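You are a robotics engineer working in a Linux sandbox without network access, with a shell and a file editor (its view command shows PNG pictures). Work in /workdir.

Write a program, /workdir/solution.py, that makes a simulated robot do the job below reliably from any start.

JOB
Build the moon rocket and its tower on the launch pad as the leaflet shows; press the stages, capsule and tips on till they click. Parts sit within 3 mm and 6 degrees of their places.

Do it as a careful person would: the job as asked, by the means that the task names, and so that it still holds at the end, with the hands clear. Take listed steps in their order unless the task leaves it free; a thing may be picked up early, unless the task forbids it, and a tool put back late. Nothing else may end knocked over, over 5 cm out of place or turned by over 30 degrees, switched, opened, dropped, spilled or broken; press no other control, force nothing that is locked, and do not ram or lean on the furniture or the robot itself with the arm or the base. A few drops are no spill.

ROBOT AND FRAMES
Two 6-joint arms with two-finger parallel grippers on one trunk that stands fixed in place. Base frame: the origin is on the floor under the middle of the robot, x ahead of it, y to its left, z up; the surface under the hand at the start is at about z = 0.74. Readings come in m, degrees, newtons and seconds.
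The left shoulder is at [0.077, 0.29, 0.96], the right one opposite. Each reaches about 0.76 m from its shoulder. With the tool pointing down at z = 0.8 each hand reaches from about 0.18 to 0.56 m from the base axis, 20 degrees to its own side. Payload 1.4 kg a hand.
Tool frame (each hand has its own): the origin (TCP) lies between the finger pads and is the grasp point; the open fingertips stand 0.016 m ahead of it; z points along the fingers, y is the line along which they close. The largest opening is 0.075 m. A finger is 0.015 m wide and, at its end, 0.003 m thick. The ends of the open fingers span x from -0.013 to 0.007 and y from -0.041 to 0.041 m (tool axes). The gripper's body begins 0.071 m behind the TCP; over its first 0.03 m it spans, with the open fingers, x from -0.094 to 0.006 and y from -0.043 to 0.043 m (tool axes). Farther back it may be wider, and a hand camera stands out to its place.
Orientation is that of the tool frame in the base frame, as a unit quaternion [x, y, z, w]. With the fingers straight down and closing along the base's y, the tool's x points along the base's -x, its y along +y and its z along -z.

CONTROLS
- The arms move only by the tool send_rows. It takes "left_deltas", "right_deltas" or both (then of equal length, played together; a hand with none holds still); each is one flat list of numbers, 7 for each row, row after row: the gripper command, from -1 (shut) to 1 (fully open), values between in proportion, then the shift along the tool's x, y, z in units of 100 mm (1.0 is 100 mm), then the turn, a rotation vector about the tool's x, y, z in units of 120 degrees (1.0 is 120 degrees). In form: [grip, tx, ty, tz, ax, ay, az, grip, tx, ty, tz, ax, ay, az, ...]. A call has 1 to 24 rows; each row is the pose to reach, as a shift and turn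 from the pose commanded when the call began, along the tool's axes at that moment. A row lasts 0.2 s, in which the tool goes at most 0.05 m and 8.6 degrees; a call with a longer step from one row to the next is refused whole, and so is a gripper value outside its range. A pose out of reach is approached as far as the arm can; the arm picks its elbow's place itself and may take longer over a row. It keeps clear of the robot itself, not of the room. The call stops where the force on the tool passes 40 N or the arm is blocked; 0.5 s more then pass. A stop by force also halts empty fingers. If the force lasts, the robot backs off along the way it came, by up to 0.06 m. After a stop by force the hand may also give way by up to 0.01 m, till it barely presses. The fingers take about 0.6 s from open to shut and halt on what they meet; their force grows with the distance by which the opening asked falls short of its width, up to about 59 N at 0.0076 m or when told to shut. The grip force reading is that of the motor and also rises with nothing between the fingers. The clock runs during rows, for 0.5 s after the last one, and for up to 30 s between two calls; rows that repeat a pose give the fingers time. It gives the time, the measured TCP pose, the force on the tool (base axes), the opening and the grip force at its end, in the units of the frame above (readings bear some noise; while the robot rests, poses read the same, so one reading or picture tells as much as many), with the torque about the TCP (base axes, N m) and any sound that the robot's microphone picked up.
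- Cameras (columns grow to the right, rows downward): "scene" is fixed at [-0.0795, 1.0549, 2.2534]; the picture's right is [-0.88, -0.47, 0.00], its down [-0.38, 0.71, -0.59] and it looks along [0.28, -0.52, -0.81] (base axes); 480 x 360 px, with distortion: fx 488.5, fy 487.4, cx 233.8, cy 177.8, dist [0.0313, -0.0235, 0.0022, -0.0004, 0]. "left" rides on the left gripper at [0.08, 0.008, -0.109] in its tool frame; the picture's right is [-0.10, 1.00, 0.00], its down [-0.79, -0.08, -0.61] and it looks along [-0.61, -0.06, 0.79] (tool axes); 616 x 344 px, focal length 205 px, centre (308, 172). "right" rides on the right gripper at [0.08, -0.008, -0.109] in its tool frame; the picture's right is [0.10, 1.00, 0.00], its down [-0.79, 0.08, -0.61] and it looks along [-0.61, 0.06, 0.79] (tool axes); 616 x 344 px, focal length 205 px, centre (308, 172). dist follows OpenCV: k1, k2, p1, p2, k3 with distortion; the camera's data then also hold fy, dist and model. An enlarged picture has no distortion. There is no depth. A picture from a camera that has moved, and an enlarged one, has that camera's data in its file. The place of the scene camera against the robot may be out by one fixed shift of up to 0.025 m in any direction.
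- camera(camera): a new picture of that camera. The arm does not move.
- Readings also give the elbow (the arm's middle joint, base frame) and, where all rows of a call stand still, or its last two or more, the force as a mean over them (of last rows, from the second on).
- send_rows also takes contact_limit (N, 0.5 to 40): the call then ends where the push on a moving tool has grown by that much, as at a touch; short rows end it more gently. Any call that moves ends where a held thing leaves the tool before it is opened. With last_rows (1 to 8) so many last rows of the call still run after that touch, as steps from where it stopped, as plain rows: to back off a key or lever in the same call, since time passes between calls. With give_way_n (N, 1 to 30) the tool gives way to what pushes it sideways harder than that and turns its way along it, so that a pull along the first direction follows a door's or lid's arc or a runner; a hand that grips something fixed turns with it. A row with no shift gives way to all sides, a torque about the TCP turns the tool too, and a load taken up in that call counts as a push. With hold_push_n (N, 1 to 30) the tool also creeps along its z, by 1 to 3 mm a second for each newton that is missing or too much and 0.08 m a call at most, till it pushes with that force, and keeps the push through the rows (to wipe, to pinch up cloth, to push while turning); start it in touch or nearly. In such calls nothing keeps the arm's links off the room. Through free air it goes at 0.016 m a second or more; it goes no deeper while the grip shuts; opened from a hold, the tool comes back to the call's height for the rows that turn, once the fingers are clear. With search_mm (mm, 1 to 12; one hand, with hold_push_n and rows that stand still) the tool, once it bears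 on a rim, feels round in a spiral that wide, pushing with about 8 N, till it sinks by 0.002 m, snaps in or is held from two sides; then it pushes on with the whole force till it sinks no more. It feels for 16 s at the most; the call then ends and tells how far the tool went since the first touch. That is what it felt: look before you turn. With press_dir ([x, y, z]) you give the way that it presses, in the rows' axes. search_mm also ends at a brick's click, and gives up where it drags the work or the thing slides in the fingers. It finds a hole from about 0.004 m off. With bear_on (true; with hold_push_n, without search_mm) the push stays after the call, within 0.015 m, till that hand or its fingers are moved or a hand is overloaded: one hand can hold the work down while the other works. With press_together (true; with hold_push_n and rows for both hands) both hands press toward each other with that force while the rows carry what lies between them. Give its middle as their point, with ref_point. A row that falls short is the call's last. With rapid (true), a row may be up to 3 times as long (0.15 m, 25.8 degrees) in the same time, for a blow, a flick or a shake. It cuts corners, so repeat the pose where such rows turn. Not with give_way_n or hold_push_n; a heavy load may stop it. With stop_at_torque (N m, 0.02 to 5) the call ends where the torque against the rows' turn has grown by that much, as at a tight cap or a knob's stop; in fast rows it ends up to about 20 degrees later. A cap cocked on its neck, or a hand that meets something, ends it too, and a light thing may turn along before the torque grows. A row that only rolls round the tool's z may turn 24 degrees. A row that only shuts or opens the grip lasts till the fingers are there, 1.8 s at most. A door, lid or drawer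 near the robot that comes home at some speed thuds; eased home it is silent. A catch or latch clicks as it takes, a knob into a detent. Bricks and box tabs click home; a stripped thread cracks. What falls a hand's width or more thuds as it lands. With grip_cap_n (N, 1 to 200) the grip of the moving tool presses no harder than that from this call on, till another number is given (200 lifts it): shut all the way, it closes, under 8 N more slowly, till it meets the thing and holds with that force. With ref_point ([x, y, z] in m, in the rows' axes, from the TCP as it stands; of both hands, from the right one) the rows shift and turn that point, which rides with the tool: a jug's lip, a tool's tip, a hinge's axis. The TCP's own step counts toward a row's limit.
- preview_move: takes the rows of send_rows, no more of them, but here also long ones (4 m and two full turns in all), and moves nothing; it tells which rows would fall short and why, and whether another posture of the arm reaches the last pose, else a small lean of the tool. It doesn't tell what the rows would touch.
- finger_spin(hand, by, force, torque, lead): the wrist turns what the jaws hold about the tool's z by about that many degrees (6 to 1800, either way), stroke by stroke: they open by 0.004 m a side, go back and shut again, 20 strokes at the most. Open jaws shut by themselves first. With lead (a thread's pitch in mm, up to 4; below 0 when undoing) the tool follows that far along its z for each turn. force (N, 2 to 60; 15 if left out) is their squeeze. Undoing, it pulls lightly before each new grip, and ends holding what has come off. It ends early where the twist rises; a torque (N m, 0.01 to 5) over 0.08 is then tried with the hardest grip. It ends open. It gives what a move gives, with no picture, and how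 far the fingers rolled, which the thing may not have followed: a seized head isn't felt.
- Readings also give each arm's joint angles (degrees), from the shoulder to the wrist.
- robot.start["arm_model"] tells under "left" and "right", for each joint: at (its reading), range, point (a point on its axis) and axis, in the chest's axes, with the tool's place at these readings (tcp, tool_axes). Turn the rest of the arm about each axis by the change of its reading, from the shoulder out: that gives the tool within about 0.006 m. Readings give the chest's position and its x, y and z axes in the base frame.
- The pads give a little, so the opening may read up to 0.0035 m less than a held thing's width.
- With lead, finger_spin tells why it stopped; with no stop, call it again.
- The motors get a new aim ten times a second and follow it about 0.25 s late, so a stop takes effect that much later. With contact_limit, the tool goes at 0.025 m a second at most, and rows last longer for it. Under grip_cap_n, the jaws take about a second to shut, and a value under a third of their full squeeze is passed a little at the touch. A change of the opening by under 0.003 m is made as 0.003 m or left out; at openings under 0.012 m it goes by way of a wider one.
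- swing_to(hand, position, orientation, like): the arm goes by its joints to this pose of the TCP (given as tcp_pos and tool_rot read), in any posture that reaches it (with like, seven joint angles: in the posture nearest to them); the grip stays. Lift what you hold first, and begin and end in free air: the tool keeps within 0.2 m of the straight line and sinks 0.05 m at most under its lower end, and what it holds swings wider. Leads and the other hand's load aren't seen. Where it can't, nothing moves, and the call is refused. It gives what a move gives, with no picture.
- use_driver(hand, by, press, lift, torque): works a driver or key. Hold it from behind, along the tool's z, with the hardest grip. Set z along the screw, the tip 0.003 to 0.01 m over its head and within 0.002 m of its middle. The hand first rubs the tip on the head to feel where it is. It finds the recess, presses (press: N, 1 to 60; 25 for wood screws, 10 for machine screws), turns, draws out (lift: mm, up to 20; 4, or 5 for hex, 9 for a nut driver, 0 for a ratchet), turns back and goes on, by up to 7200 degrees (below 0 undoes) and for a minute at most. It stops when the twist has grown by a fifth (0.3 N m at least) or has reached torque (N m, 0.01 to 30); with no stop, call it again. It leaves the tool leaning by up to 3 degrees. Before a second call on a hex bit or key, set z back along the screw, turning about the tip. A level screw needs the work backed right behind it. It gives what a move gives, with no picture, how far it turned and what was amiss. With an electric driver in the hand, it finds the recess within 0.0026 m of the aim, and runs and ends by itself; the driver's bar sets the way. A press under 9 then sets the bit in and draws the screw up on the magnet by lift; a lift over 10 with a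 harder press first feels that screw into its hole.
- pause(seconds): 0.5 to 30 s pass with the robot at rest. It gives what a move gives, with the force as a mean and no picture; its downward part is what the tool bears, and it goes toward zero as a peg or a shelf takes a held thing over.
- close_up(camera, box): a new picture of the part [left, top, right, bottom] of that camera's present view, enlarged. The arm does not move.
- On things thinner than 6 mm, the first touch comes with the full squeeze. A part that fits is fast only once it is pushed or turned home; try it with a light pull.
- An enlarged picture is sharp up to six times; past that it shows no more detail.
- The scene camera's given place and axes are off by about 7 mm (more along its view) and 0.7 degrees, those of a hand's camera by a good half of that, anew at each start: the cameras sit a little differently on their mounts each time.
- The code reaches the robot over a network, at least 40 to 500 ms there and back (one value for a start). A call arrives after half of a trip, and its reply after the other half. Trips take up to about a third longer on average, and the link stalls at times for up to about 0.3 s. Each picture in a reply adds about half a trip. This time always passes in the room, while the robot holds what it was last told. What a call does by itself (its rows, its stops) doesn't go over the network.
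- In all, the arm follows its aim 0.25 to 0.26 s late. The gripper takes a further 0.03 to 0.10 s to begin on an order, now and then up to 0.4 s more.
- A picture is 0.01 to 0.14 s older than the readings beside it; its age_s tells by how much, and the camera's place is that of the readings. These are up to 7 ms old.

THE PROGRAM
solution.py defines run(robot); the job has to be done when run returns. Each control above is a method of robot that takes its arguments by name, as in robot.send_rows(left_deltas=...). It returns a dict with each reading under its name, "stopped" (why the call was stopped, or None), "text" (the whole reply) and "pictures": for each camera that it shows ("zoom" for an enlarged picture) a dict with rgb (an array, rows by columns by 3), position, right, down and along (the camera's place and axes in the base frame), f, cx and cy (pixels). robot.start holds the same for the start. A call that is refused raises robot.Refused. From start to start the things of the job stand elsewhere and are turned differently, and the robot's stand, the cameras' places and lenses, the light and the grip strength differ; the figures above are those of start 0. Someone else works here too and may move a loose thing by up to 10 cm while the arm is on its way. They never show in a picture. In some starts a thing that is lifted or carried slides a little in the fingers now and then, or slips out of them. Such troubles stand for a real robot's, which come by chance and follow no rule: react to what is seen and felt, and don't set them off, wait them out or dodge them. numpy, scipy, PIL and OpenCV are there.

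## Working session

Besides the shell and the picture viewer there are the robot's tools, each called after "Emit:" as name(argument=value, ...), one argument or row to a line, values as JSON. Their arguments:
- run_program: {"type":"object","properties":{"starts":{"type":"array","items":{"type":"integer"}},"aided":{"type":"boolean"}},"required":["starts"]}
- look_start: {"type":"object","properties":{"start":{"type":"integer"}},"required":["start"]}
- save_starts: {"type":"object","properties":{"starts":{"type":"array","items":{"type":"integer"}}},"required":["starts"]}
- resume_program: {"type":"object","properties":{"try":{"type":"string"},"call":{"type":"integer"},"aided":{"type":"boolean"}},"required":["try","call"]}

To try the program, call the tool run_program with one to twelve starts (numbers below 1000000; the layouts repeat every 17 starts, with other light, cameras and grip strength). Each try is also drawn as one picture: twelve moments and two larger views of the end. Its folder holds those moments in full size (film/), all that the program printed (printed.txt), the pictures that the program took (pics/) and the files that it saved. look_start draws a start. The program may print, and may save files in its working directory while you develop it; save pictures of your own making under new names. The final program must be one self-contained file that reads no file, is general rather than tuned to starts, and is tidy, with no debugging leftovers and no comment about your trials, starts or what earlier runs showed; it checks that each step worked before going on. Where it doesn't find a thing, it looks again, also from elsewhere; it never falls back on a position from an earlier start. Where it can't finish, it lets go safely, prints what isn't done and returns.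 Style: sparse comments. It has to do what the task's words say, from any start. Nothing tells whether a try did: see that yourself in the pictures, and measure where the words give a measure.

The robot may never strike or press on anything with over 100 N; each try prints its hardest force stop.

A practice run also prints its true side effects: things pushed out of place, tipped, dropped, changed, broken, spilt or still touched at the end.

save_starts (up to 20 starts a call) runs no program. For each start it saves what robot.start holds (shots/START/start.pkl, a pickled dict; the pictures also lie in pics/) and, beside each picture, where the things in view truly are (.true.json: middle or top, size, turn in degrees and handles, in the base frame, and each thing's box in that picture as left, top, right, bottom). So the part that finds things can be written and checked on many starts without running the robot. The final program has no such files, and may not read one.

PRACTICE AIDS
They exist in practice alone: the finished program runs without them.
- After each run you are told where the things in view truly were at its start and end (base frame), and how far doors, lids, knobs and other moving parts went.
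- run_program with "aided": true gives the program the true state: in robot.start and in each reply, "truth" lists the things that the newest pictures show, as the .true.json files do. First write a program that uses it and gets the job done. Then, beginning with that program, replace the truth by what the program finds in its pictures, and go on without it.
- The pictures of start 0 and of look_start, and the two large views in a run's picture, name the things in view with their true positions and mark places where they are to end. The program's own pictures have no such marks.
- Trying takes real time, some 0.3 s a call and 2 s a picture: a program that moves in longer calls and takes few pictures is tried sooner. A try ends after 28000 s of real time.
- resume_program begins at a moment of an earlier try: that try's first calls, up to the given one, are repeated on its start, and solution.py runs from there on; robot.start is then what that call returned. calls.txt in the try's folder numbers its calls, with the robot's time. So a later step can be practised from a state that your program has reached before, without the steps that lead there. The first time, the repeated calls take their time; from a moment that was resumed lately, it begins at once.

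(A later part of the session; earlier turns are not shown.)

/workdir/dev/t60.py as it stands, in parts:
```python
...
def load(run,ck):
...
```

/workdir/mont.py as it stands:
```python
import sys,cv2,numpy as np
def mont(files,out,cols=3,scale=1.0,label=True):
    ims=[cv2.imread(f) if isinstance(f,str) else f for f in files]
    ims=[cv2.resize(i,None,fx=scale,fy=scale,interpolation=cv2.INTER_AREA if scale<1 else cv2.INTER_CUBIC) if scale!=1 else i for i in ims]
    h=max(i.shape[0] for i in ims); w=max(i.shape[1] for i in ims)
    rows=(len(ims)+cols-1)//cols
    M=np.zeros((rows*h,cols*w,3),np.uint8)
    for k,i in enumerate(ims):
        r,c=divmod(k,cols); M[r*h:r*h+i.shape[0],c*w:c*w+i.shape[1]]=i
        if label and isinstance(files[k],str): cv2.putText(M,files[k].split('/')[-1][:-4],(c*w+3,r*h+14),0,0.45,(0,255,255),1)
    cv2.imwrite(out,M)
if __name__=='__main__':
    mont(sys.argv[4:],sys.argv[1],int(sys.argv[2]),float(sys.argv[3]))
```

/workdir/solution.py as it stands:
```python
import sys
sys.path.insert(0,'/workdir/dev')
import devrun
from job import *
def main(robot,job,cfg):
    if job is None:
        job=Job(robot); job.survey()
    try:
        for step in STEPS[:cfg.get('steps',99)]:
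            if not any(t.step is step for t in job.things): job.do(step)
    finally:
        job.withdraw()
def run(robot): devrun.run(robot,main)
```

```bash
cd /workdir/dev; (python3 smoke.py 4 1 0.02 > /tmp/s1.txt 2>&1 &); python3 smoke.py 11 2 0.05 > /tmp/s2.txt 2>&1; sleep 5; tail -8 /tmp/s1.txt | cut -c1-200; tail -12 /tmp/s2.txt | cut -c1-200; python3 build.py /tmp/final.py; cat devrun.py | sed -n 1,200p | grep -n "shed" | cut -c1-220
```

```text
Setback: the booster tip has not stayed on.
Setback: the second stage has shifted in the fingers.
Setback: the capsule has shifted in the fingers.
Setback: the capsule has not stayed on.
Setback: the right hand did not get there.
Setback: the launch tower is not where it was.
The rocket and its tower stand on the pad.
1011 calls 103s
Setback: the booster tip has shifted in the fingers.
Setback: the booster tip is not where it was.
Setback: the booster tip has shifted in the fingers.
Setback: the booster tip has not clicked.
Setback: the booster tip is not where it was.
Setback: the capsule has shifted in the fingers.
Setback: the capsule has not clicked.
Setback: the capsule is not where it was.
Setback: the spike has shifted in the fingers.
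Setback: the spike is not where it was.
The rocket and its tower stand on the pad.
1966 calls 265s
twice: []
unused: ['__add__']
attrs set only: []
longest line 140 lines 2233 over 140: 0
107:    if CFG.get('shed'):
108:        shed=[]; travel=Arm.travel; dice=np.random.default_rng(sum(map(ord,os.getcwd()))*7+CFG.get('seed',0))
109:        def shedding(arm,way):
111:            if thing is None or thing in shed: return travel(arm,way)
112:            shed.append(thing)
113:            if dice.random()>CFG['shed'].get(thing.kind.name,0): return travel(arm,way)
119:        Arm.travel=shedding
```

```bash
cd /workdir/dev; cp /tmp/final.py final_v2.py; cp /tmp/final.py /workdir/solution.py; wc /workdir/solution.py; python3 -c "import ast;ast.parse(open('/workdir/solution.py').read())"; df -h /workdir | tail -1; free -m
```

```text
  2233  15437 116096 /workdir/solution.py
/dev/vda        252G   13G   69G  16% /
               total        used        free      shared  buff/cache   available
Mem:            3984         413        3345          13         505        3571
Swap:              0           0           0
```

Emit:
run_program(
  starts=[1000,1001,1002,1003,1004,1005],
)

```text
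start 1000: the program ran to its end; ended at 1618 s after 972 calls; force stops 0; side effects: none; picture: runs/049_start1000/film.png
truly, at the start (base frame, m): launch pad middle [0.422, 0.2, 0.764], turned -90.0 degrees; tail unit middle [0.27, 0.085, 0.772], turned 6.0 degrees; tail fin middle [0.322, 0.46, 0.775], turned -90.0 degrees; short booster pair middle [0.53, 0.252, 0.816], turned -16.0 degrees; tail fin middle [0.322, 0.535, 0.775], turned -90.0 degrees; short booster pair middle [0.54, 0.476, 0.816], turned 3.0 degrees; booster yoke middle [0.549, -0.164, 0.755], turned 102.0 degrees; launch tower middle [0.512, 0.025, 0.833], turned -90.0 degrees; first stage middle [0.42, 0.509, 0.77], turned 108.0 degrees; red booster tip middle [0.636, -0.019, 0.751], turned 75.0 degrees; red booster tip middle [0.434, -0.174, 0.759], turned -84.0 degrees; red booster tip middle [0.52, 0.109, 0.759], turned -144.0 degrees; red booster tip middle [0.292, -0.071, 0.759], turned -127.0 degrees; second stage middle [0.466, 0.328, 0.768], turned -82.0 degrees; crew capsule middle [0.313, -0.135, 0.765], turned 35.0 degrees; nose spike middle [0.569, 0.01, 0.755], turned -85.0 degrees
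truly, at the end (base frame, m): launch pad middle [0.422, 0.2, 0.764], turned -90.0 degrees; tail unit middle [0.422, 0.2, 0.79], turned 90.0 degrees; tail fin middle [0.458, 0.2, 0.794], turned -90.0 degrees; short booster pair middle [0.422, 0.164, 0.834], turned -90.0 degrees; tail fin middle [0.385, 0.2, 0.794], turned 90.0 degrees; short booster pair middle [0.422, 0.236, 0.834], turned -90.0 degrees; booster yoke middle [0.422, 0.2, 0.895], turned 90.0 degrees; launch tower middle [0.472, 0.122, 0.851], turned -90.0 degrees; first stage middle [0.422, 0.2, 0.859], turned -13.0 degrees; red booster tip middle [0.405, 0.164, 0.91], turned 20.0 degrees; red booster tip middle [0.439, 0.164, 0.91], turned -24.0 degrees; red booster tip middle [0.405, 0.236, 0.91], turned 95.0 degrees; red booster tip middle [0.439, 0.236, 0.91], turned 91.0 degrees; second stage middle [0.422, 0.2, 0.93], turned 53.0 degrees; crew capsule middle [0.422, 0.2, 0.965], turned 109.0 degrees; nose spike middle [0.422, 0.2, 0.991], turned 171.0 degrees
The rocket and its tower stand on the pad.

start 1001: the program ran to its end; ended at 1331 s after 868 calls; force stops 0; side effects: none; picture: runs/049_start1001/film.png
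truly, at the start (base frame, m): launch pad middle [0.394, 0.022, 0.764], turned 169.0 degrees; tail unit middle [0.58, 0.066, 0.772], turned 59.0 degrees; tail fin middle [0.372, 0.31, 0.775], turned -90.0 degrees; short booster pair middle [0.336, 0.26, 0.816], turned -166.0 degrees; tail fin middle [0.372, 0.385, 0.775], turned -90.0 degrees; short booster pair middle [0.555, 0.548, 0.752], turned 156.0 degrees; booster yoke middle [0.344, -0.142, 0.755], turned -48.0 degrees; launch tower middle [0.562, -0.125, 0.833], turned -90.0 degrees; first stage middle [0.488, 0.299, 0.77], turned 79.0 degrees; red booster tip middle [0.493, -0.319, 0.759], turned -98.0 degrees; red booster tip middle [0.611, -0.193, 0.759], turned 14.0 degrees; red booster tip middle [0.511, -0.113, 0.759], turned 122.0 degrees; red booster tip middle [0.315, -0.249, 0.759], turned -14.0 degrees; second stage middle [0.586, 0.148, 0.768], turned 30.0 degrees; crew capsule middle [0.602, -0.25, 0.765], turned 18.0 degrees; nose spike middle [0.509, -0.362, 0.747], turned -41.0 degrees
truly, at the end (base frame, m): launch pad middle [0.394, 0.022, 0.764], turned 170.0 degrees; tail unit middle [0.394, 0.022, 0.79], turned -10.0 degrees; tail fin middle [0.388, -0.013, 0.794], turned 170.0 degrees; short booster pair middle [0.359, 0.028, 0.834], turned 170.0 degrees; tail fin middle [0.4, 0.057, 0.794], turned -11.0 degrees; short booster pair middle [0.43, 0.016, 0.834], turned -10.0 degrees; booster yoke middle [0.394, 0.022, 0.895], turned -10.0 degrees; launch tower middle [0.308, -0.013, 0.851], turned -11.0 degrees; first stage middle [0.394, 0.022, 0.859], turned 72.0 degrees; red booster tip middle [0.356, 0.012, 0.91], turned 172.0 degrees; red booster tip middle [0.362, 0.045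, 0.91], turned 81.0 degrees; red booster tip middle [0.433, 0.032, 0.91], turned 90.0 degrees; red booster tip middle [0.427, -0.001, 0.91], turned -90.0 degrees; second stage middle [0.394, 0.022, 0.93], turned -82.0 degrees; crew capsule middle [0.394, 0.022, 0.965], turned 66.0 degrees; nose spike middle [0.394, 0.022, 0.991], turned 108.0 degrees
The rocket and its tower stand on the pad.

start 1002: the program ran to its end; ended at 1350 s after 836 calls; force stops 0; side effects: none; picture: runs/049_start1002/film.png
truly, at the start (base frame, m): launch pad middle [0.547, 0.084, 0.764], turned -143.0 degrees; tail unit middle [0.656, 0.251, 0.772], turned -92.0 degrees; tail fin middle [0.422, 0.31, 0.775], turned -90.0 degrees; short booster pair middle [0.375, 0.143, 0.816], turned -55.0 degrees; tail fin middle [0.422, 0.385, 0.775], turned -90.0 degrees; short booster pair middle [0.644, 0.386, 0.816], turned -35.0 degrees; booster yoke middle [0.344, -0.11, 0.754], turned -99.0 degrees; launch tower middle [0.612, -0.125, 0.833], turned -90.0 degrees; first stage middle [0.496, 0.313, 0.77], turned 162.0 degrees; red booster tip middle [0.368, 0.007, 0.759], turned -174.0 degrees; red booster tip middle [0.441, -0.186, 0.759], turned -58.0 degrees; red booster tip middle [0.538, -0.302, 0.759], turned 1.0 degrees; red booster tip middle [0.401, -0.235, 0.759], turned -149.0 degrees; second stage middle [0.622, -0.206, 0.768], turned -8.0 degrees; crew capsule middle [0.558, -0.365, 0.761], turned 113.0 degrees; nose spike middle [0.555, -0.238, 0.755], turned 5.0 degrees
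truly, at the end (base frame, m): launch pad middle [0.547, 0.084, 0.764], turned -143.0 degrees; tail unit middle [0.547, 0.084, 0.79], turned -143.0 degrees; tail fin middle [0.569, 0.055, 0.794], turned -143.0 degrees; short booster pair middle [0.518, 0.062, 0.834], turned -143.0 degrees; tail fin middle [0.525, 0.114, 0.794], turned 36.0 degrees; short booster pair middle [0.576, 0.106, 0.834], turned -143.0 degrees; booster yoke middle [0.546, 0.084, 0.895], turned 37.0 degrees; launch tower middle [0.515, -0.003, 0.851], turned -52.0 degrees; first stage middle [0.547, 0.084, 0.859], turned 121.0 degrees; red booster tip middle [0.565, 0.119, 0.91], turned 104.0 degrees; red booster tip middle [0.586, 0.092, 0.91], turned -154.0 degrees; red booster tip middle [0.529, 0.049, 0.91], turned -136.0 degrees; red booster tip middle [0.508, 0.076, 0.91], turned 170.0 degrees; second stage middle [0.547, 0.084, 0.93], turned -133.0 degrees; crew capsule middle [0.547, 0.084, 0.965], turned -133.0 degrees; nose spike middle [0.547, 0.084, 0.991], turned -150.0 degrees
The rocket and its tower stand on the pad.

start 1003: the program ran to its end; ended at 1454 s after 943 calls; force stops 1, the hardest at 40 N; side effects: none; picture: runs/049_start1003/film.png
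truly, at the start (base frame, m): launch pad middle [0.565, 0.186, 0.764], turned 5.0 degrees; tail unit middle [0.343, 0.381, 0.772], turned -170.0 degrees; tail fin middle [0.406, 0.377, 0.775], turned -88.0 degrees; short booster pair middle [0.386, 0.156, 0.816], turned -35.0 degrees; tail fin middle [0.404, 0.452, 0.775], turned -87.0 degrees; short booster pair middle [0.598, 0.411, 0.816], turned -99.0 degrees; booster yoke middle [0.372, -0.157, 0.755], turned -66.0 degrees; launch tower middle [0.609, -0.052, 0.833], turned -88.0 degrees; first stage middle [0.36, 0.505, 0.77], turned -134.0 degrees; red booster tip middle [0.34, -0.307, 0.751], turned -85.0 degrees; red booster tip middle [0.642, -0.12, 0.759], turned -95.0 degrees; red booster tip middle [0.659, 0.011, 0.759], turned -23.0 degrees; red booster tip middle [0.457, -0.273, 0.759], turned 168.0 degrees; second stage middle [0.657, -0.186, 0.768], turned -68.0 degrees; crew capsule middle [0.52, -0.119, 0.765], turned 49.0 degrees; nose spike middle [0.521, -0.032, 0.755], turned -18.0 degrees
truly, at the end (base frame, m): launch pad middle [0.565, 0.186, 0.764], turned 5.0 degrees; tail unit middle [0.565, 0.186, 0.79], turned -174.0 degrees; short booster pair middle [0.601, 0.189, 0.834], turned 5.0 degrees; tail fin middle [0.568, 0.15, 0.794], turned -176.0 degrees; short booster pair middle [0.529, 0.183, 0.834], turned -175.0 degrees; booster yoke middle [0.564, 0.186, 0.895], turned 5.0 degrees; launch tower middle [0.638, 0.243, 0.851], turned 4.0 degrees; first stage middle [0.565, 0.186, 0.859], turned 86.0 degrees; red booster tip middle [0.599, 0.206, 0.91], turned 4.0 degrees; red booster tip middle [0.528, 0.2, 0.91], turned -168.0 degrees; red booster tip middle [0.531, 0.166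, 0.91], turned -123.0 degrees; red booster tip middle [0.602, 0.172, 0.91], turned -33.0 degrees; second stage middle [0.565, 0.186, 0.93], turned -35.0 degrees; crew capsule middle [0.565, 0.186, 0.965], turned 37.0 degrees; nose spike middle [0.565, 0.186, 0.991], turned -27.0 degrees
Setback: the spike has not clicked.
Setback: the spike has not clicked.
Setback: the spike has not clicked.
The rocket and its tower stand on the pad.

start 1004: the program ran to its end; ended at 1484 s after 929 calls; force stops 0; side effects: none; picture: runs/049_start1004/film.png
truly, at the start (base frame, m): launch pad middle [0.422, 0.15, 0.764], turned -90.0 degrees; tail unit middle [0.308, 0.283, 0.772], turned -93.0 degrees; tail fin middle [0.322, 0.41, 0.775], turned -90.0 degrees; short booster pair middle [0.399, 0.34, 0.816], turned 21.0 degrees; tail fin middle [0.322, 0.485, 0.775], turned -90.0 degrees; short booster pair middle [0.494, 0.415, 0.816], turned -11.0 degrees; booster yoke middle [0.275, 0.059, 0.755], turned 142.0 degrees; launch tower middle [0.512, -0.025, 0.833], turned -90.0 degrees; first stage middle [0.404, 0.459, 0.77], turned -170.0 degrees; red booster tip middle [0.535, 0.029, 0.759], turned -7.0 degrees; red booster tip middle [0.462, -0.108, 0.759], turned 141.0 degrees; red booster tip middle [0.528, 0.127, 0.759], turned -120.0 degrees; red booster tip middle [0.275, -0.105, 0.759], turned 153.0 degrees; second stage middle [0.511, -0.233, 0.768], turned -35.0 degrees; crew capsule middle [0.262, 0.166, 0.765], turned -108.0 degrees; nose spike middle [0.324, -0.085, 0.755], turned -27.0 degrees
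truly, at the end (base frame, m): launch pad middle [0.422, 0.15, 0.764], turned -90.0 degrees; short booster pair middle [0.422, 0.114, 0.834], turned 90.0 degrees; tail fin middle [0.385, 0.15, 0.794], turned 89.0 degrees; short booster pair middle [0.422, 0.186, 0.834], turned -90.0 degrees; booster yoke middle [0.422, 0.15, 0.895], turned -90.0 degrees; launch tower middle [0.472, 0.072, 0.851], turned -90.0 degrees; first stage middle [0.422, 0.15, 0.859], turned 91.0 degrees; red booster tip middle [0.439, 0.186, 0.91], turned 127.0 degrees; red booster tip middle [0.405, 0.114, 0.91], turned -132.0 degrees; red booster tip middle [0.405, 0.186, 0.91], turned 125.0 degrees; red booster tip middle [0.439, 0.114, 0.91], turned -54.0 degrees; second stage middle [0.422, 0.15, 0.93], turned -111.0 degrees; crew capsule middle [0.422, 0.15, 0.965], turned -168.0 degrees; nose spike middle [0.422, 0.15, 0.991], turned -177.0 degrees
Setback: the booster tip cannot be set down as it sits in the fingers.
Setback: the spike has slipped out of the fingers.
The rocket and its tower stand on the pad.

start 1005: the program ran to its end; ended at 1229 s after 855 calls; force stops 0; side effects: none; picture: runs/049_start1005/film.png
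truly, at the start (base frame, m): launch pad middle [0.48, 0.104, 0.764], turned -90.0 degrees; tail unit middle [0.364, 0.015, 0.772], turned 73.0 degrees; tail fin middle [0.379, 0.364, 0.775], turned -90.0 degrees; short booster pair middle [0.317, 0.294, 0.816], turned -52.0 degrees; tail fin middle [0.379, 0.439, 0.775], turned -90.0 degrees; short booster pair middle [0.596, 0.469, 0.816], turned 175.0 degrees; booster yoke middle [0.348, -0.302, 0.754], turned -45.0 degrees; launch tower middle [0.57, -0.071, 0.833], turned -90.0 degrees; first stage middle [0.379, 0.494, 0.77], turned 56.0 degrees; red booster tip middle [0.279, -0.045, 0.751], turned 144.0 degrees; red booster tip middle [0.437, -0.028, 0.759], turned 114.0 degrees; red booster tip middle [0.457, -0.155, 0.759], turned -94.0 degrees; red booster tip middle [0.569, -0.168, 0.759], turned -38.0 degrees; second stage middle [0.601, 0.124, 0.768], turned 31.0 degrees; crew capsule middle [0.362, -0.183, 0.765], turned -149.0 degrees; nose spike middle [0.455, -0.074, 0.755], turned 2.0 degrees
truly, at the end (base frame, m): launch pad middle [0.48, 0.104, 0.764], turned -90.0 degrees; tail unit middle [0.48, 0.104, 0.79], turned 90.0 degrees; tail fin middle [0.516, 0.104, 0.794], turned -91.0 degrees; short booster pair middle [0.48, 0.068, 0.834], turned -90.0 degrees; tail fin middle [0.444, 0.103, 0.794], turned 92.0 degrees; short booster pair middle [0.48, 0.14, 0.834], turned 90.0 degrees; booster yoke middle [0.48, 0.104, 0.895], turned 90.0 degrees; launch tower middle [0.53, 0.026, 0.851], turned 0.0 degrees; first stage middle [0.48, 0.104, 0.859], turned 113.0 degrees; red booster tip middle [0.463, 0.068, 0.91], turned -153.0 degrees; red booster tip middle [0.463, 0.14, 0.91], turned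 95.0 degrees; red booster tip middle [0.497, 0.14, 0.91], turned 50.0 degrees; red booster tip middle [0.497, 0.068, 0.91], turned -126.0 degrees; second stage middle [0.48, 0.104, 0.93], turned 108.0 degrees; crew capsule middle [0.48, 0.104, 0.965], turned -103.0 degrees; nose spike middle [0.48, 0.104, 0.991], turned -115.0 degrees
The rocket and its tower stand on the pad.
```

View /workdir/runs/049_start1005/film.png

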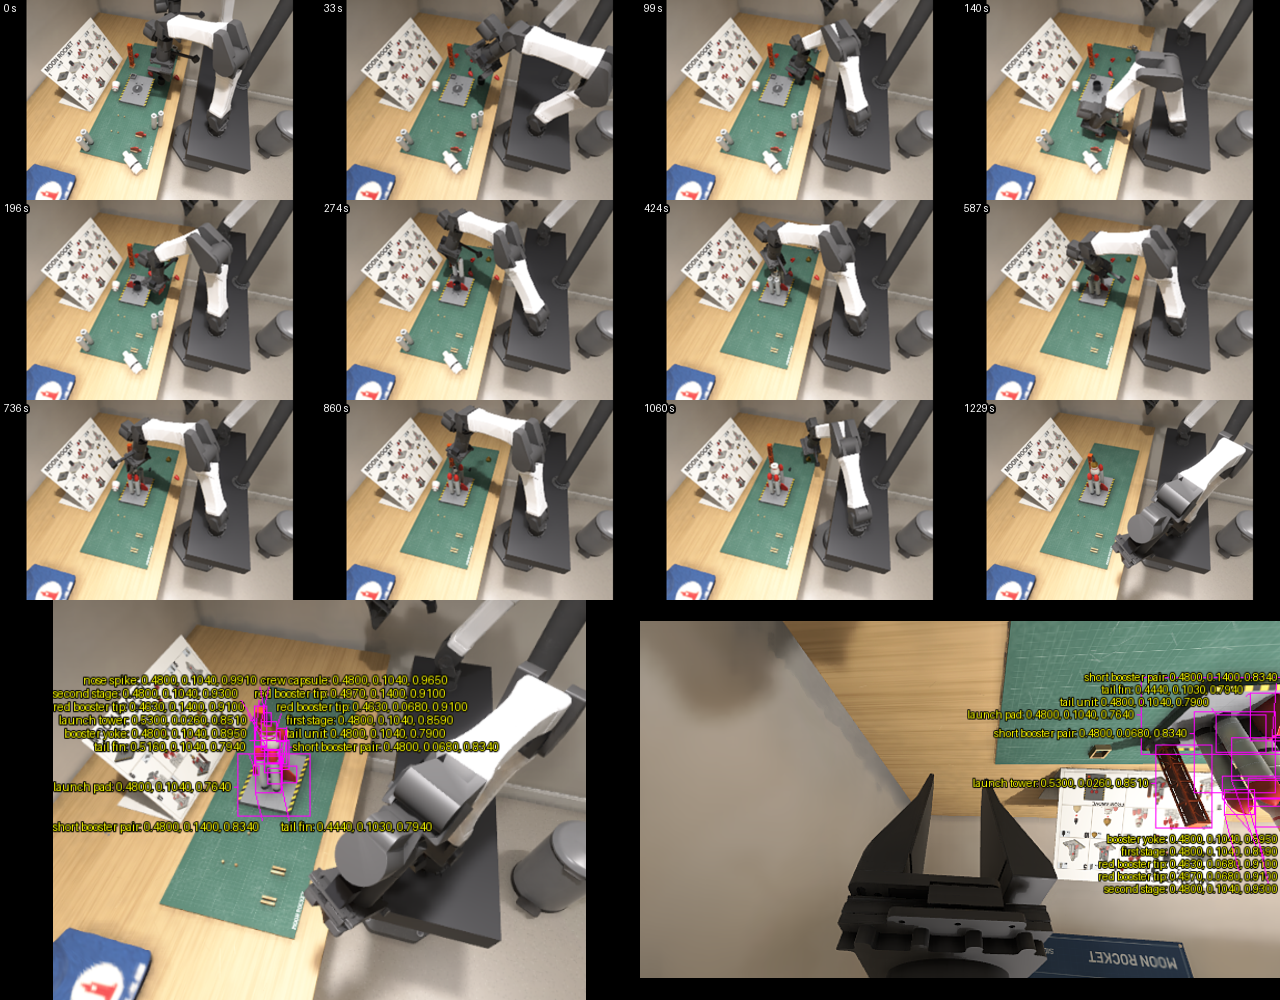

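```bash
cd /workdir/runs/049_start1003; ls; tail -130 calls.txt | cut -c1-150 | grep -n -i -E "stop|force" | head; du -sh /workdir/runs/049_start1003
```

```text
calls.txt
film
film.png
pics
printed.txt
solution.py
72M	/workdir/runs/049_start1003
```

Emit:
run_program(
  starts=[1006,1007,1008,1009,1010,1011],
)

```text
start 1006: the program ran to its end; ended at 1271 s after 881 calls; force stops 0; side effects: none; picture: runs/050_start1006/film.png
truly, at the start (base frame, m): launch pad middle [0.48, 0.071, 0.764], turned 171.0 degrees; tail unit middle [0.317, 0.29, 0.772], turned -132.0 degrees; tail fin middle [0.376, 0.36, 0.775], turned -90.0 degrees; short booster pair middle [0.542, 0.237, 0.816], turned 95.0 degrees; tail fin middle [0.376, 0.435, 0.775], turned -90.0 degrees; short booster pair middle [0.328, 0.493, 0.816], turned -160.0 degrees; booster yoke middle [0.294, 0.005, 0.753], turned -107.0 degrees; launch tower middle [0.565, -0.075, 0.833], turned -90.0 degrees; first stage middle [0.558, 0.478, 0.77], turned -41.0 degrees; red booster tip middle [0.391, -0.065, 0.759], turned -128.0 degrees; red booster tip middle [0.455, -0.099, 0.759], turned 142.0 degrees; red booster tip middle [0.414, -0.154, 0.759], turned -127.0 degrees; red booster tip middle [0.576, -0.289, 0.759], turned -8.0 degrees; second stage middle [0.292, 0.179, 0.763], turned 137.0 degrees; crew capsule middle [0.492, -0.282, 0.765], turned -164.0 degrees; nose spike middle [0.354, -0.084, 0.755], turned 145.0 degrees
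truly, at the end (base frame, m): launch pad middle [0.48, 0.071, 0.764], turned 171.0 degrees; tail unit middle [0.48, 0.071, 0.79], turned -9.0 degrees; tail fin middle [0.475, 0.036, 0.794], turned 171.0 degrees; short booster pair middle [0.445, 0.077, 0.834], turned -9.0 degrees; tail fin middle [0.486, 0.107, 0.794], turned -10.0 degrees; short booster pair middle [0.516, 0.066, 0.834], turned 171.0 degrees; booster yoke middle [0.48, 0.071, 0.895], turned -9.0 degrees; launch tower middle [0.395, 0.034, 0.851], turned -9.0 degrees; first stage middle [0.48, 0.071, 0.859], turned -178.0 degrees; red booster tip middle [0.519, 0.082, 0.91], turned 91.0 degrees; red booster tip middle [0.513, 0.049, 0.91], turned 2.0 degrees; red booster tip middle [0.448, 0.094, 0.91], turned 88.0 degrees; red booster tip middle [0.442, 0.06, 0.91], turned -156.0 degrees; second stage middle [0.48, 0.071, 0.93], turned -119.0 degrees; crew capsule middle [0.48, 0.071, 0.965], turned -70.0 degrees; nose spike middle [0.48, 0.071, 0.991], turned -167.0 degrees
Setback: the booster tip is not where it was.
The rocket and its tower stand on the pad.

start 1007: the program ran to its end; ended at 1237 s after 843 calls; force stops 0; side effects: none; picture: runs/050_start1007/film.png
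truly, at the start (base frame, m): launch pad middle [0.412, 0.013, 0.764], turned -12.0 degrees; tail unit middle [0.594, 0.13, 0.772], turned 108.0 degrees; tail fin middle [0.376, 0.251, 0.775], turned -90.0 degrees; short booster pair middle [0.321, 0.2, 0.816], turned 174.0 degrees; tail fin middle [0.376, 0.326, 0.775], turned -90.0 degrees; short booster pair middle [0.596, 0.272, 0.816], turned 177.0 degrees; booster yoke middle [0.315, -0.165, 0.755], turned 128.0 degrees; launch tower middle [0.569, -0.183, 0.833], turned -90.0 degrees; first stage middle [0.473, 0.342, 0.77], turned 157.0 degrees; red booster tip middle [0.454, -0.224, 0.759], turned -50.0 degrees; red booster tip middle [0.421, -0.406, 0.759], turned -43.0 degrees; red booster tip middle [0.621, -0.296, 0.759], turned 38.0 degrees; red booster tip middle [0.356, -0.399, 0.759], turned 172.0 degrees; second stage middle [0.586, 0.009, 0.768], turned -66.0 degrees; crew capsule middle [0.293, -0.408, 0.761], turned 125.0 degrees; nose spike middle [0.322, -0.356, 0.755], turned 169.0 degrees
truly, at the end (base frame, m): launch pad middle [0.412, 0.013, 0.764], turned -12.0 degrees; tail unit middle [0.411, 0.013, 0.79], turned -12.0 degrees; tail fin middle [0.419, 0.048, 0.794], turned -12.0 degrees; short booster pair middle [0.447, 0.006, 0.834], turned 168.0 degrees; tail fin middle [0.404, -0.022, 0.794], turned 169.0 degrees; short booster pair middle [0.376, 0.021, 0.834], turned 168.0 degrees; booster yoke middle [0.412, 0.013, 0.895], turned 168.0 degrees; launch tower middle [0.499, 0.046, 0.851], turned -12.0 degrees; first stage middle [0.411, 0.013, 0.859], turned 160.0 degrees; red booster tip middle [0.373, 0.004, 0.91], turned -71.0 degrees; red booster tip middle [0.451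, 0.022, 0.91], turned -2.0 degrees; red booster tip middle [0.38, 0.037, 0.91], turned 123.0 degrees; red booster tip middle [0.443, -0.011, 0.91], turned -83.0 degrees; second stage middle [0.411, 0.013, 0.93], turned -76.0 degrees; crew capsule middle [0.411, 0.013, 0.965], turned 56.0 degrees
The rocket and its tower stand on the pad.

start 1008: the program ran to its end; ended at 1380 s after 879 calls; force stops 0; side effects: none; picture: runs/050_start1008/film.png
truly, at the start (base frame, m): launch pad middle [0.503, 0.145, 0.764], turned 165.0 degrees; tail unit middle [0.298, 0.219, 0.772], turned 88.0 degrees; tail fin middle [0.353, 0.42, 0.775], turned -89.0 degrees; short booster pair middle [0.365, 0.322, 0.816], turned -68.0 degrees; tail fin middle [0.351, 0.495, 0.775], turned -89.0 degrees; short booster pair middle [0.444, 0.416, 0.816], turned -134.0 degrees; booster yoke middle [0.332, -0.011, 0.755], turned -3.0 degrees; launch tower middle [0.552, -0.011, 0.833], turned -89.0 degrees; first stage middle [0.435, 0.546, 0.77], turned -179.0 degrees; red booster tip middle [0.276, -0.193, 0.751], turned -134.0 degrees; red booster tip middle [0.594, -0.145, 0.759], turned -138.0 degrees; red booster tip middle [0.539, -0.262, 0.751], turned -148.0 degrees; red booster tip middle [0.578, -0.204, 0.759], turned 149.0 degrees; second stage middle [0.519, -0.07, 0.768], turned -47.0 degrees; crew capsule middle [0.312, 0.102, 0.765], turned 71.0 degrees; nose spike middle [0.327, -0.253, 0.749], turned -3.0 degrees
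truly, at the end (base frame, m): launch pad middle [0.503, 0.145, 0.764], turned 165.0 degrees; tail unit middle [0.503, 0.145, 0.79], turned -15.0 degrees; tail fin middle [0.493, 0.11, 0.794], turned 165.0 degrees; short booster pair middle [0.468, 0.154, 0.834], turned -15.0 degrees; tail fin middle [0.512, 0.181, 0.794], turned -16.0 degrees; short booster pair middle [0.538, 0.136, 0.834], turned 165.0 degrees; booster yoke middle [0.503, 0.145, 0.895], turned -15.0 degrees; launch tower middle [0.415, 0.117, 0.851], turned -14.0 degrees; first stage middle [0.503, 0.145, 0.859], turned -128.0 degrees; red booster tip middle [0.473, 0.17, 0.91], turned 86.0 degrees; red booster tip middle [0.542, 0.152, 0.91], turned 16.0 degrees; red booster tip middle [0.464, 0.138, 0.91], turned 6.0 degrees; red booster tip middle [0.533, 0.119, 0.91], turned 25.0 degrees; second stage middle [0.503, 0.145, 0.93], turned -142.0 degrees; crew capsule middle [0.503, 0.145, 0.965], turned 177.0 degrees; nose spike middle [0.503, 0.145, 0.991], turned -30.0 degrees
The rocket and its tower stand on the pad.

start 1009: the program ran to its end; ended at 1575 s after 939 calls; force stops 0; side effects: none; picture: runs/050_start1009/film.png
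truly, at the start (base frame, m): launch pad middle [0.475, 0.132, 0.764], turned -88.0 degrees; tail unit middle [0.241, 0.536, 0.77], turned 32.0 degrees; tail fin middle [0.322, 0.41, 0.775], turned -90.0 degrees; short booster pair middle [0.265, 0.22, 0.816], turned 168.0 degrees; tail fin middle [0.322, 0.485, 0.775], turned -90.0 degrees; short booster pair middle [0.301, 0.651, 0.752], turned -175.0 degrees; booster yoke middle [0.28, 0.041, 0.755], turned -90.0 degrees; launch tower middle [0.512, -0.025, 0.833], turned -90.0 degrees; first stage middle [0.47, 0.506, 0.77], turned 94.0 degrees; red booster tip middle [0.348, -0.211, 0.759], turned 136.0 degrees; red booster tip middle [0.519, -0.104, 0.759], turned -3.0 degrees; red booster tip middle [0.366, -0.017, 0.759], turned -116.0 degrees; red booster tip middle [0.233, -0.089, 0.751], turned 100.0 degrees; second stage middle [0.311, -0.074, 0.768], turned 148.0 degrees; crew capsule middle [0.237, -0.058, 0.761], turned 90.0 degrees; nose spike middle [0.395, -0.167, 0.755], turned -56.0 degrees
truly, at the end (base frame, m): launch pad middle [0.475, 0.132, 0.764], turned -88.0 degrees; tail unit middle [0.475, 0.132, 0.79], turned -88.0 degrees; tail fin middle [0.511, 0.133, 0.794], turned -89.0 degrees; short booster pair middle [0.477, 0.096, 0.834], turned 92.0 degrees; tail fin middle [0.439, 0.13, 0.794], turned 93.0 degrees; short booster pair middle [0.474, 0.168, 0.834], turned -88.0 degrees; booster yoke middle [0.475, 0.132, 0.895], turned 92.0 degrees; launch tower middle [0.528, 0.056, 0.851], turned -88.0 degrees; first stage middle [0.475, 0.132, 0.859], turned 86.0 degrees; red booster tip middle [0.46, 0.096, 0.91], turned -157.0 degrees; red booster tip middle [0.491, 0.169,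 0.91], turned 70.0 degrees; red booster tip middle [0.457, 0.167, 0.91], turned 69.0 degrees; red booster tip middle [0.494, 0.096, 0.91], turned -136.0 degrees; second stage middle [0.475, 0.132, 0.93], turned 130.0 degrees; crew capsule middle [0.475, 0.132, 0.965], turned -101.0 degrees; nose spike middle [0.475, 0.132, 0.991], turned 69.0 degrees
Setback: the left hand did not get there.
The rocket and its tower stand on the pad.

start 1010: the program ran to its end; ended at 1255 s after 872 calls; force stops 0; side effects: none; picture: runs/050_start1010/film.png
truly, at the start (base frame, m): launch pad middle [0.463, 0.173, 0.764], turned -1.0 degrees; tail unit middle [0.352, 0.39, 0.772], turned -4.0 degrees; tail fin middle [0.414, 0.383, 0.775], turned -91.0 degrees; short booster pair middle [0.631, 0.238, 0.816], turned 172.0 degrees; tail fin middle [0.416, 0.458, 0.775], turned -91.0 degrees; short booster pair middle [0.347, 0.62, 0.752], turned 154.0 degrees; booster yoke middle [0.427, -0.086, 0.755], turned 141.0 degrees; launch tower middle [0.595, -0.056, 0.833], turned -91.0 degrees; first stage middle [0.589, 0.394, 0.77], turned 2.0 degrees; red booster tip middle [0.618, -0.251, 0.759], turned 50.0 degrees; red booster tip middle [0.596, -0.186, 0.759], turned -153.0 degrees; red booster tip middle [0.389, 0.044, 0.759], turned -95.0 degrees; red booster tip middle [0.401, -0.172, 0.759], turned -176.0 degrees; second stage middle [0.502, -0.231, 0.768], turned -120.0 degrees; crew capsule middle [0.664, -0.158, 0.762], turned 168.0 degrees; nose spike middle [0.377, -0.232, 0.755], turned 156.0 degrees
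truly, at the end (base frame, m): launch pad middle [0.463, 0.173, 0.764], turned -1.0 degrees; tail unit middle [0.463, 0.173, 0.79], turned 179.0 degrees; tail fin middle [0.463, 0.208, 0.794], turned 0.0 degrees; short booster pair middle [0.499, 0.172, 0.834], turned 179.0 degrees; tail fin middle [0.462, 0.136, 0.794], turned 179.0 degrees; short booster pair middle [0.427, 0.173, 0.834], turned 179.0 degrees; booster yoke middle [0.463, 0.173, 0.895], turned 179.0 degrees; launch tower middle [0.542, 0.221, 0.851], turned 89.0 degrees; first stage middle [0.463, 0.173, 0.859], turned 65.0 degrees; red booster tip middle [0.499, 0.189, 0.91], turned 38.0 degrees; red booster tip middle [0.498, 0.155, 0.91], turned -174.0 degrees; red booster tip middle [0.426, 0.156, 0.91], turned 4.0 degrees; red booster tip middle [0.427, 0.19, 0.91], turned 96.0 degrees; second stage middle [0.463, 0.173, 0.93], turned -165.0 degrees; crew capsule middle [0.463, 0.173, 0.965], turned -118.0 degrees; nose spike middle [0.463, 0.173, 0.991], turned -128.0 degrees
The rocket and its tower stand on the pad.

start 1011: the program ran to its end; ended at 1235 s after 861 calls; force stops 0; side effects: none; picture: runs/050_start1011/film.png
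truly, at the start (base frame, m): launch pad middle [0.484, 0.076, 0.764], turned -3.0 degrees; tail unit middle [0.601, 0.202, 0.772], turned -107.0 degrees; tail fin middle [0.372, 0.31, 0.775], turned -90.0 degrees; short booster pair middle [0.331, 0.105, 0.816], turned 34.0 degrees; tail fin middle [0.372, 0.385, 0.775], turned -90.0 degrees; short booster pair middle [0.576, 0.416, 0.816], turned -114.0 degrees; booster yoke middle [0.315, -0.104, 0.755], turned -56.0 degrees; launch tower middle [0.562, -0.125, 0.833], turned -90.0 degrees; first stage middle [0.362, 0.462, 0.768], turned 92.0 degrees; red booster tip middle [0.425, -0.318, 0.759], turned -35.0 degrees; red booster tip middle [0.464, -0.331, 0.759], turned -131.0 degrees; red booster tip middle [0.268, 0.001, 0.751], turned -166.0 degrees; red booster tip middle [0.613, -0.044, 0.759], turned -119.0 degrees; second stage middle [0.335, -0.29, 0.768], turned -78.0 degrees; crew capsule middle [0.559, -0.242, 0.765], turned 42.0 degrees; nose spike middle [0.517, -0.05, 0.755], turned -14.0 degrees
truly, at the end (base frame, m): launch pad middle [0.484, 0.076, 0.764], turned -3.0 degrees; tail unit middle [0.484, 0.077, 0.79], turned 177.0 degrees; tail fin middle [0.485, 0.113, 0.794], turned -3.0 degrees; short booster pair middle [0.52, 0.075, 0.834], turned -2.0 degrees; tail fin middle [0.482, 0.04, 0.794], turned 178.0 degrees; short booster pair middle [0.448, 0.078, 0.834], turned 178.0 degrees; booster yoke middle [0.484, 0.077, 0.895], turned -2.0 degrees; launch tower middle [0.564, 0.123, 0.851], turned 88.0 degrees; first stage middle [0.484, 0.077, 0.859], turned 94.0 degrees; red booster tip middle [0.521, 0.092, 0.91], turned 97.0 degrees; red booster tip middle [0.519, 0.058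, 0.91], turned -27.0 degrees; red booster tip middle [0.449, 0.095, 0.91], turned -85.0 degrees; red booster tip middle [0.448, 0.061, 0.91], turned 142.0 degrees; second stage middle [0.484, 0.076, 0.93], turned -40.0 degrees; crew capsule middle [0.484, 0.076, 0.965], turned 24.0 degrees; nose spike middle [0.484, 0.076, 0.991], turned 163.0 degrees
Setback: the booster tip is not where it was.
Setback: there is no free way for the right hand.
The rocket and its tower stand on the pad.
```

View /workdir/runs/050_start1007/film.png

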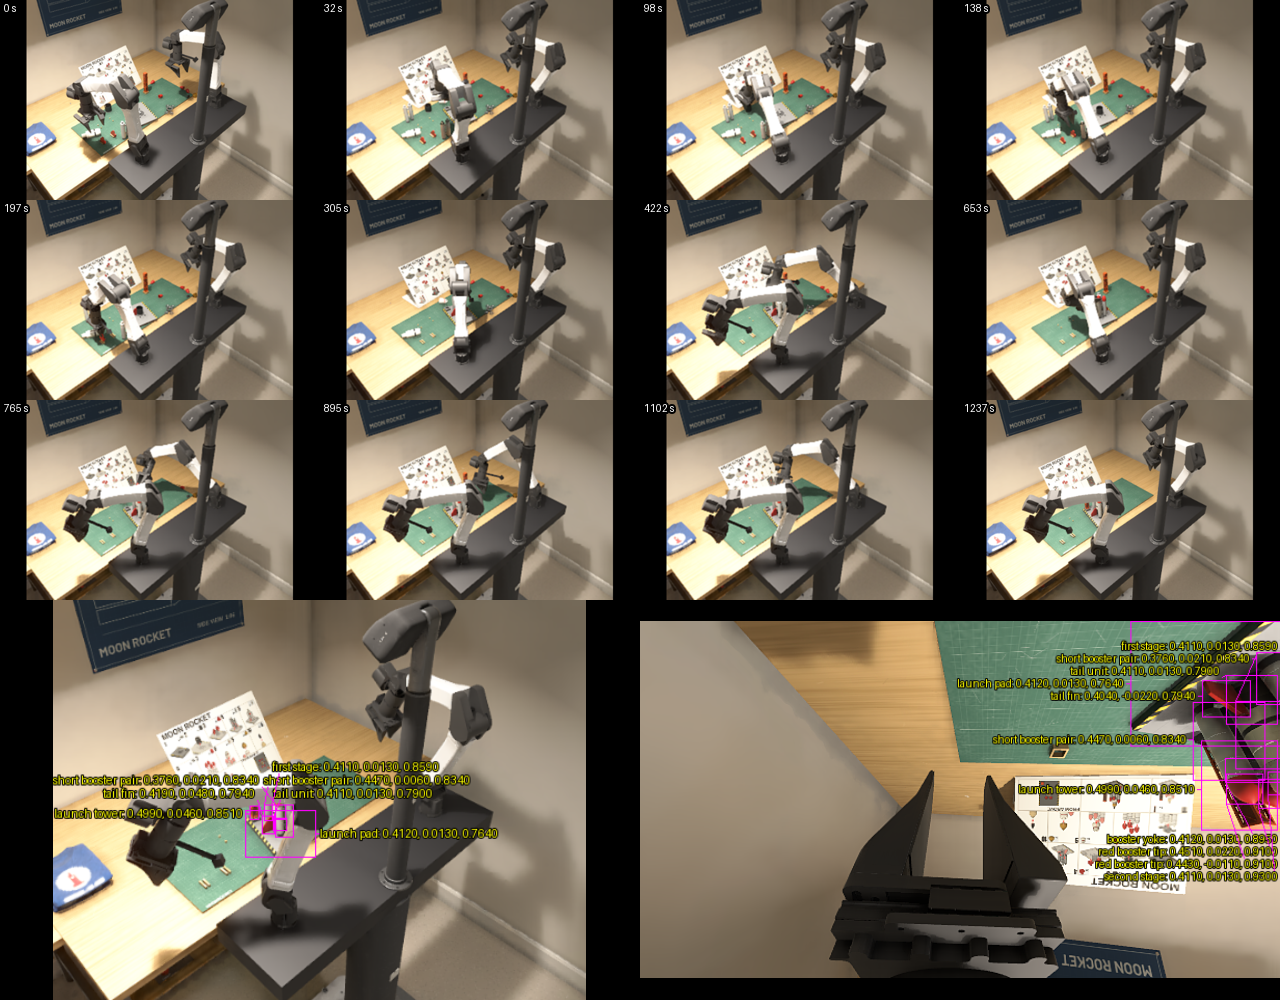

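```bash
cd /workdir/runs; for r in 050_start1007 049_start1003 049_start1004; do ls $r/pics/*zoom.png | sort -t/ -k3 -n | tail -14 | tr '\n' ' '; echo; done; tail -5 050_start1007/calls.txt
```

```text
050_start1007/pics/847_zoom.png 050_start1007/pics/850_zoom.png 050_start1007/pics/851_zoom.png 050_start1007/pics/854_zoom.png 050_start1007/pics/866_zoom.png 050_start1007/pics/869_zoom.png 050_start1007/pics/870_zoom.png 050_start1007/pics/873_zoom.png 050_start1007/pics/882_zoom.png 050_start1007/pics/885_zoom.png 050_start1007/pics/889_zoom.png 050_start1007/pics/890_zoom.png 050_start1007/pics/896_zoom.png 050_start1007/pics/902_zoom.png 
049_start1003/pics/945_zoom.png 049_start1003/pics/948_zoom.png 049_start1003/pics/958_zoom.png 049_start1003/pics/961_zoom.png 049_start1003/pics/962_zoom.png 049_start1003/pics/970_zoom.png 049_start1003/pics/971_zoom.png 049_start1003/pics/974_zoom.png 049_start1003/pics/983_zoom.png 049_start1003/pics/986_zoom.png 049_start1003/pics/992_zoom.png 049_start1003/pics/993_zoom.png 049_start1003/pics/998_zoom.png 049_start1003/pics/1004_zoom.png 
049_start1004/pics/932_zoom.png 049_start1004/pics/936_zoom.png 049_start1004/pics/942_zoom.png 049_start1004/pics/953_zoom.png 049_start1004/pics/957_zoom.png 049_start1004/pics/958_zoom.png 049_start1004/pics/961_zoom.png 049_start1004/pics/969_zoom.png 049_start1004/pics/972_zoom.png 049_start1004/pics/973_zoom.png 049_start1004/pics/977_zoom.png 049_start1004/pics/978_zoom.png 049_start1004/pics/984_zoom.png 049_start1004/pics/990_zoom.png 
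839 1230.0 s send_rows
840 1232.0 s send_rows
841 1233.0 s pause
842 1233.1 s close_up
843 1236.8 s send_rows
```

```bash
cd /workdir/runs; python3 /workdir/mont.py /workdir/pics/a.png 3 0.7 050_start1007/pics/{854,866,885}_zoom.png 049_start1003/pics/{958,986,1004}_zoom.png 049_start1004/pics/{942,972,990}_zoom.png
```

```text
(no output)
```

View /workdir/pics/a.png

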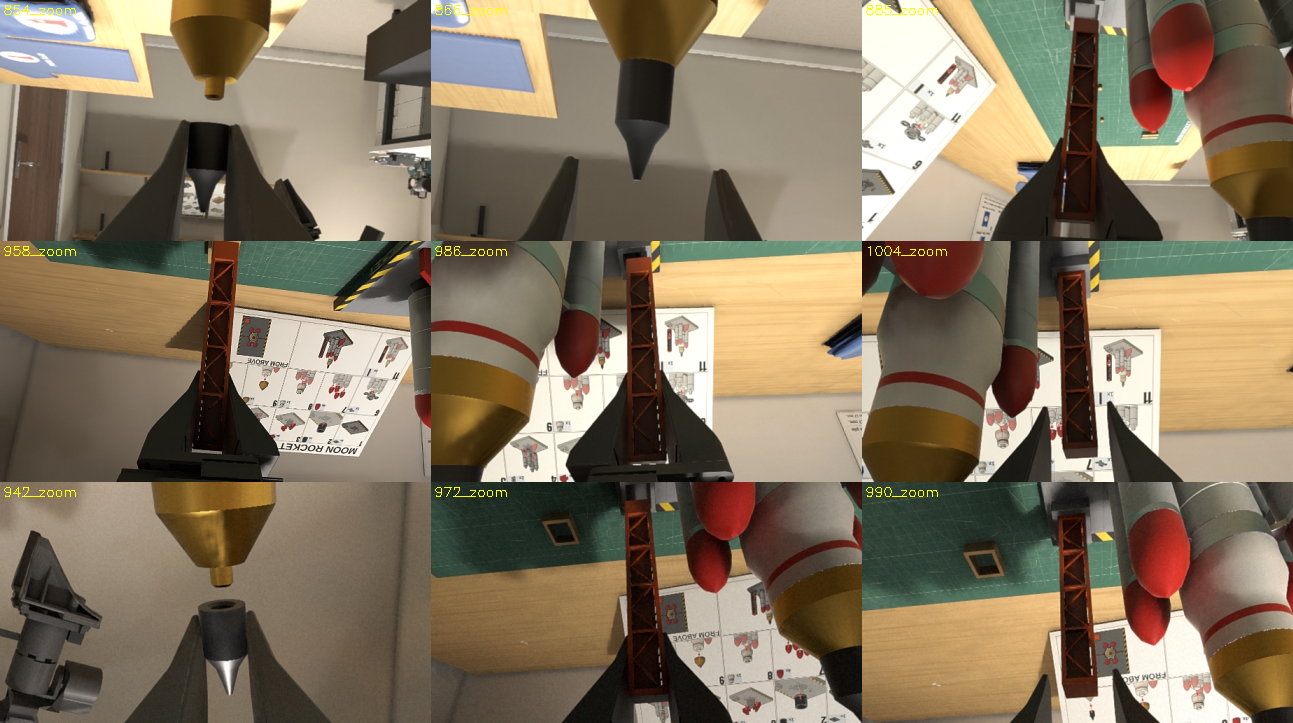

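```bash
cd /workdir/runs; python3 - <<'E'
import glob,json,os,numpy as np
for r,c in (('049_start1003',(0.565,0.186,0.80)),('049_start1004',(0.422,0.15,0.80))):
    out=[]
    for f in sorted(glob.glob(r+'/pics/*zoom.json'),key=lambda f:int(os.path.basename(f).split('_')[0])):
        j=json.load(open(f)); d=np.array(c)-j['position']; z=d@j['along']
        if z<=0: continue
        u=j['f']*(d@j['right'])/z+j['cx']; v=j['f']*(d@j['down'])/z+j['cy']; w=j['f']*0.07/z
        n=int(os.path.basename(f).split('_')[0])
        if w<u<616-w and 0.6*w<v<344-0.6*w and n>330: out.append(n)
    print(r,out)
E
```

```text
049_start1003 [382, 422, 508, 542, 587, 622, 688, 700, 821, 879, 925, 961, 962]
049_start1004 [356, 391, 392, 395, 407, 486, 514, 576, 579, 629, 630, 645, 686, 732, 794, 797, 847, 902, 907]
```

```bash
cd /workdir/runs; python3 /workdir/mont.py /workdir/pics/a.png 3 0.7 049_start1003/pics/{700,821,879,925,961,962}_zoom.png 049_start1004/pics/{686,732,794,847,902,907}_zoom.png
```

```text
(no output)
```

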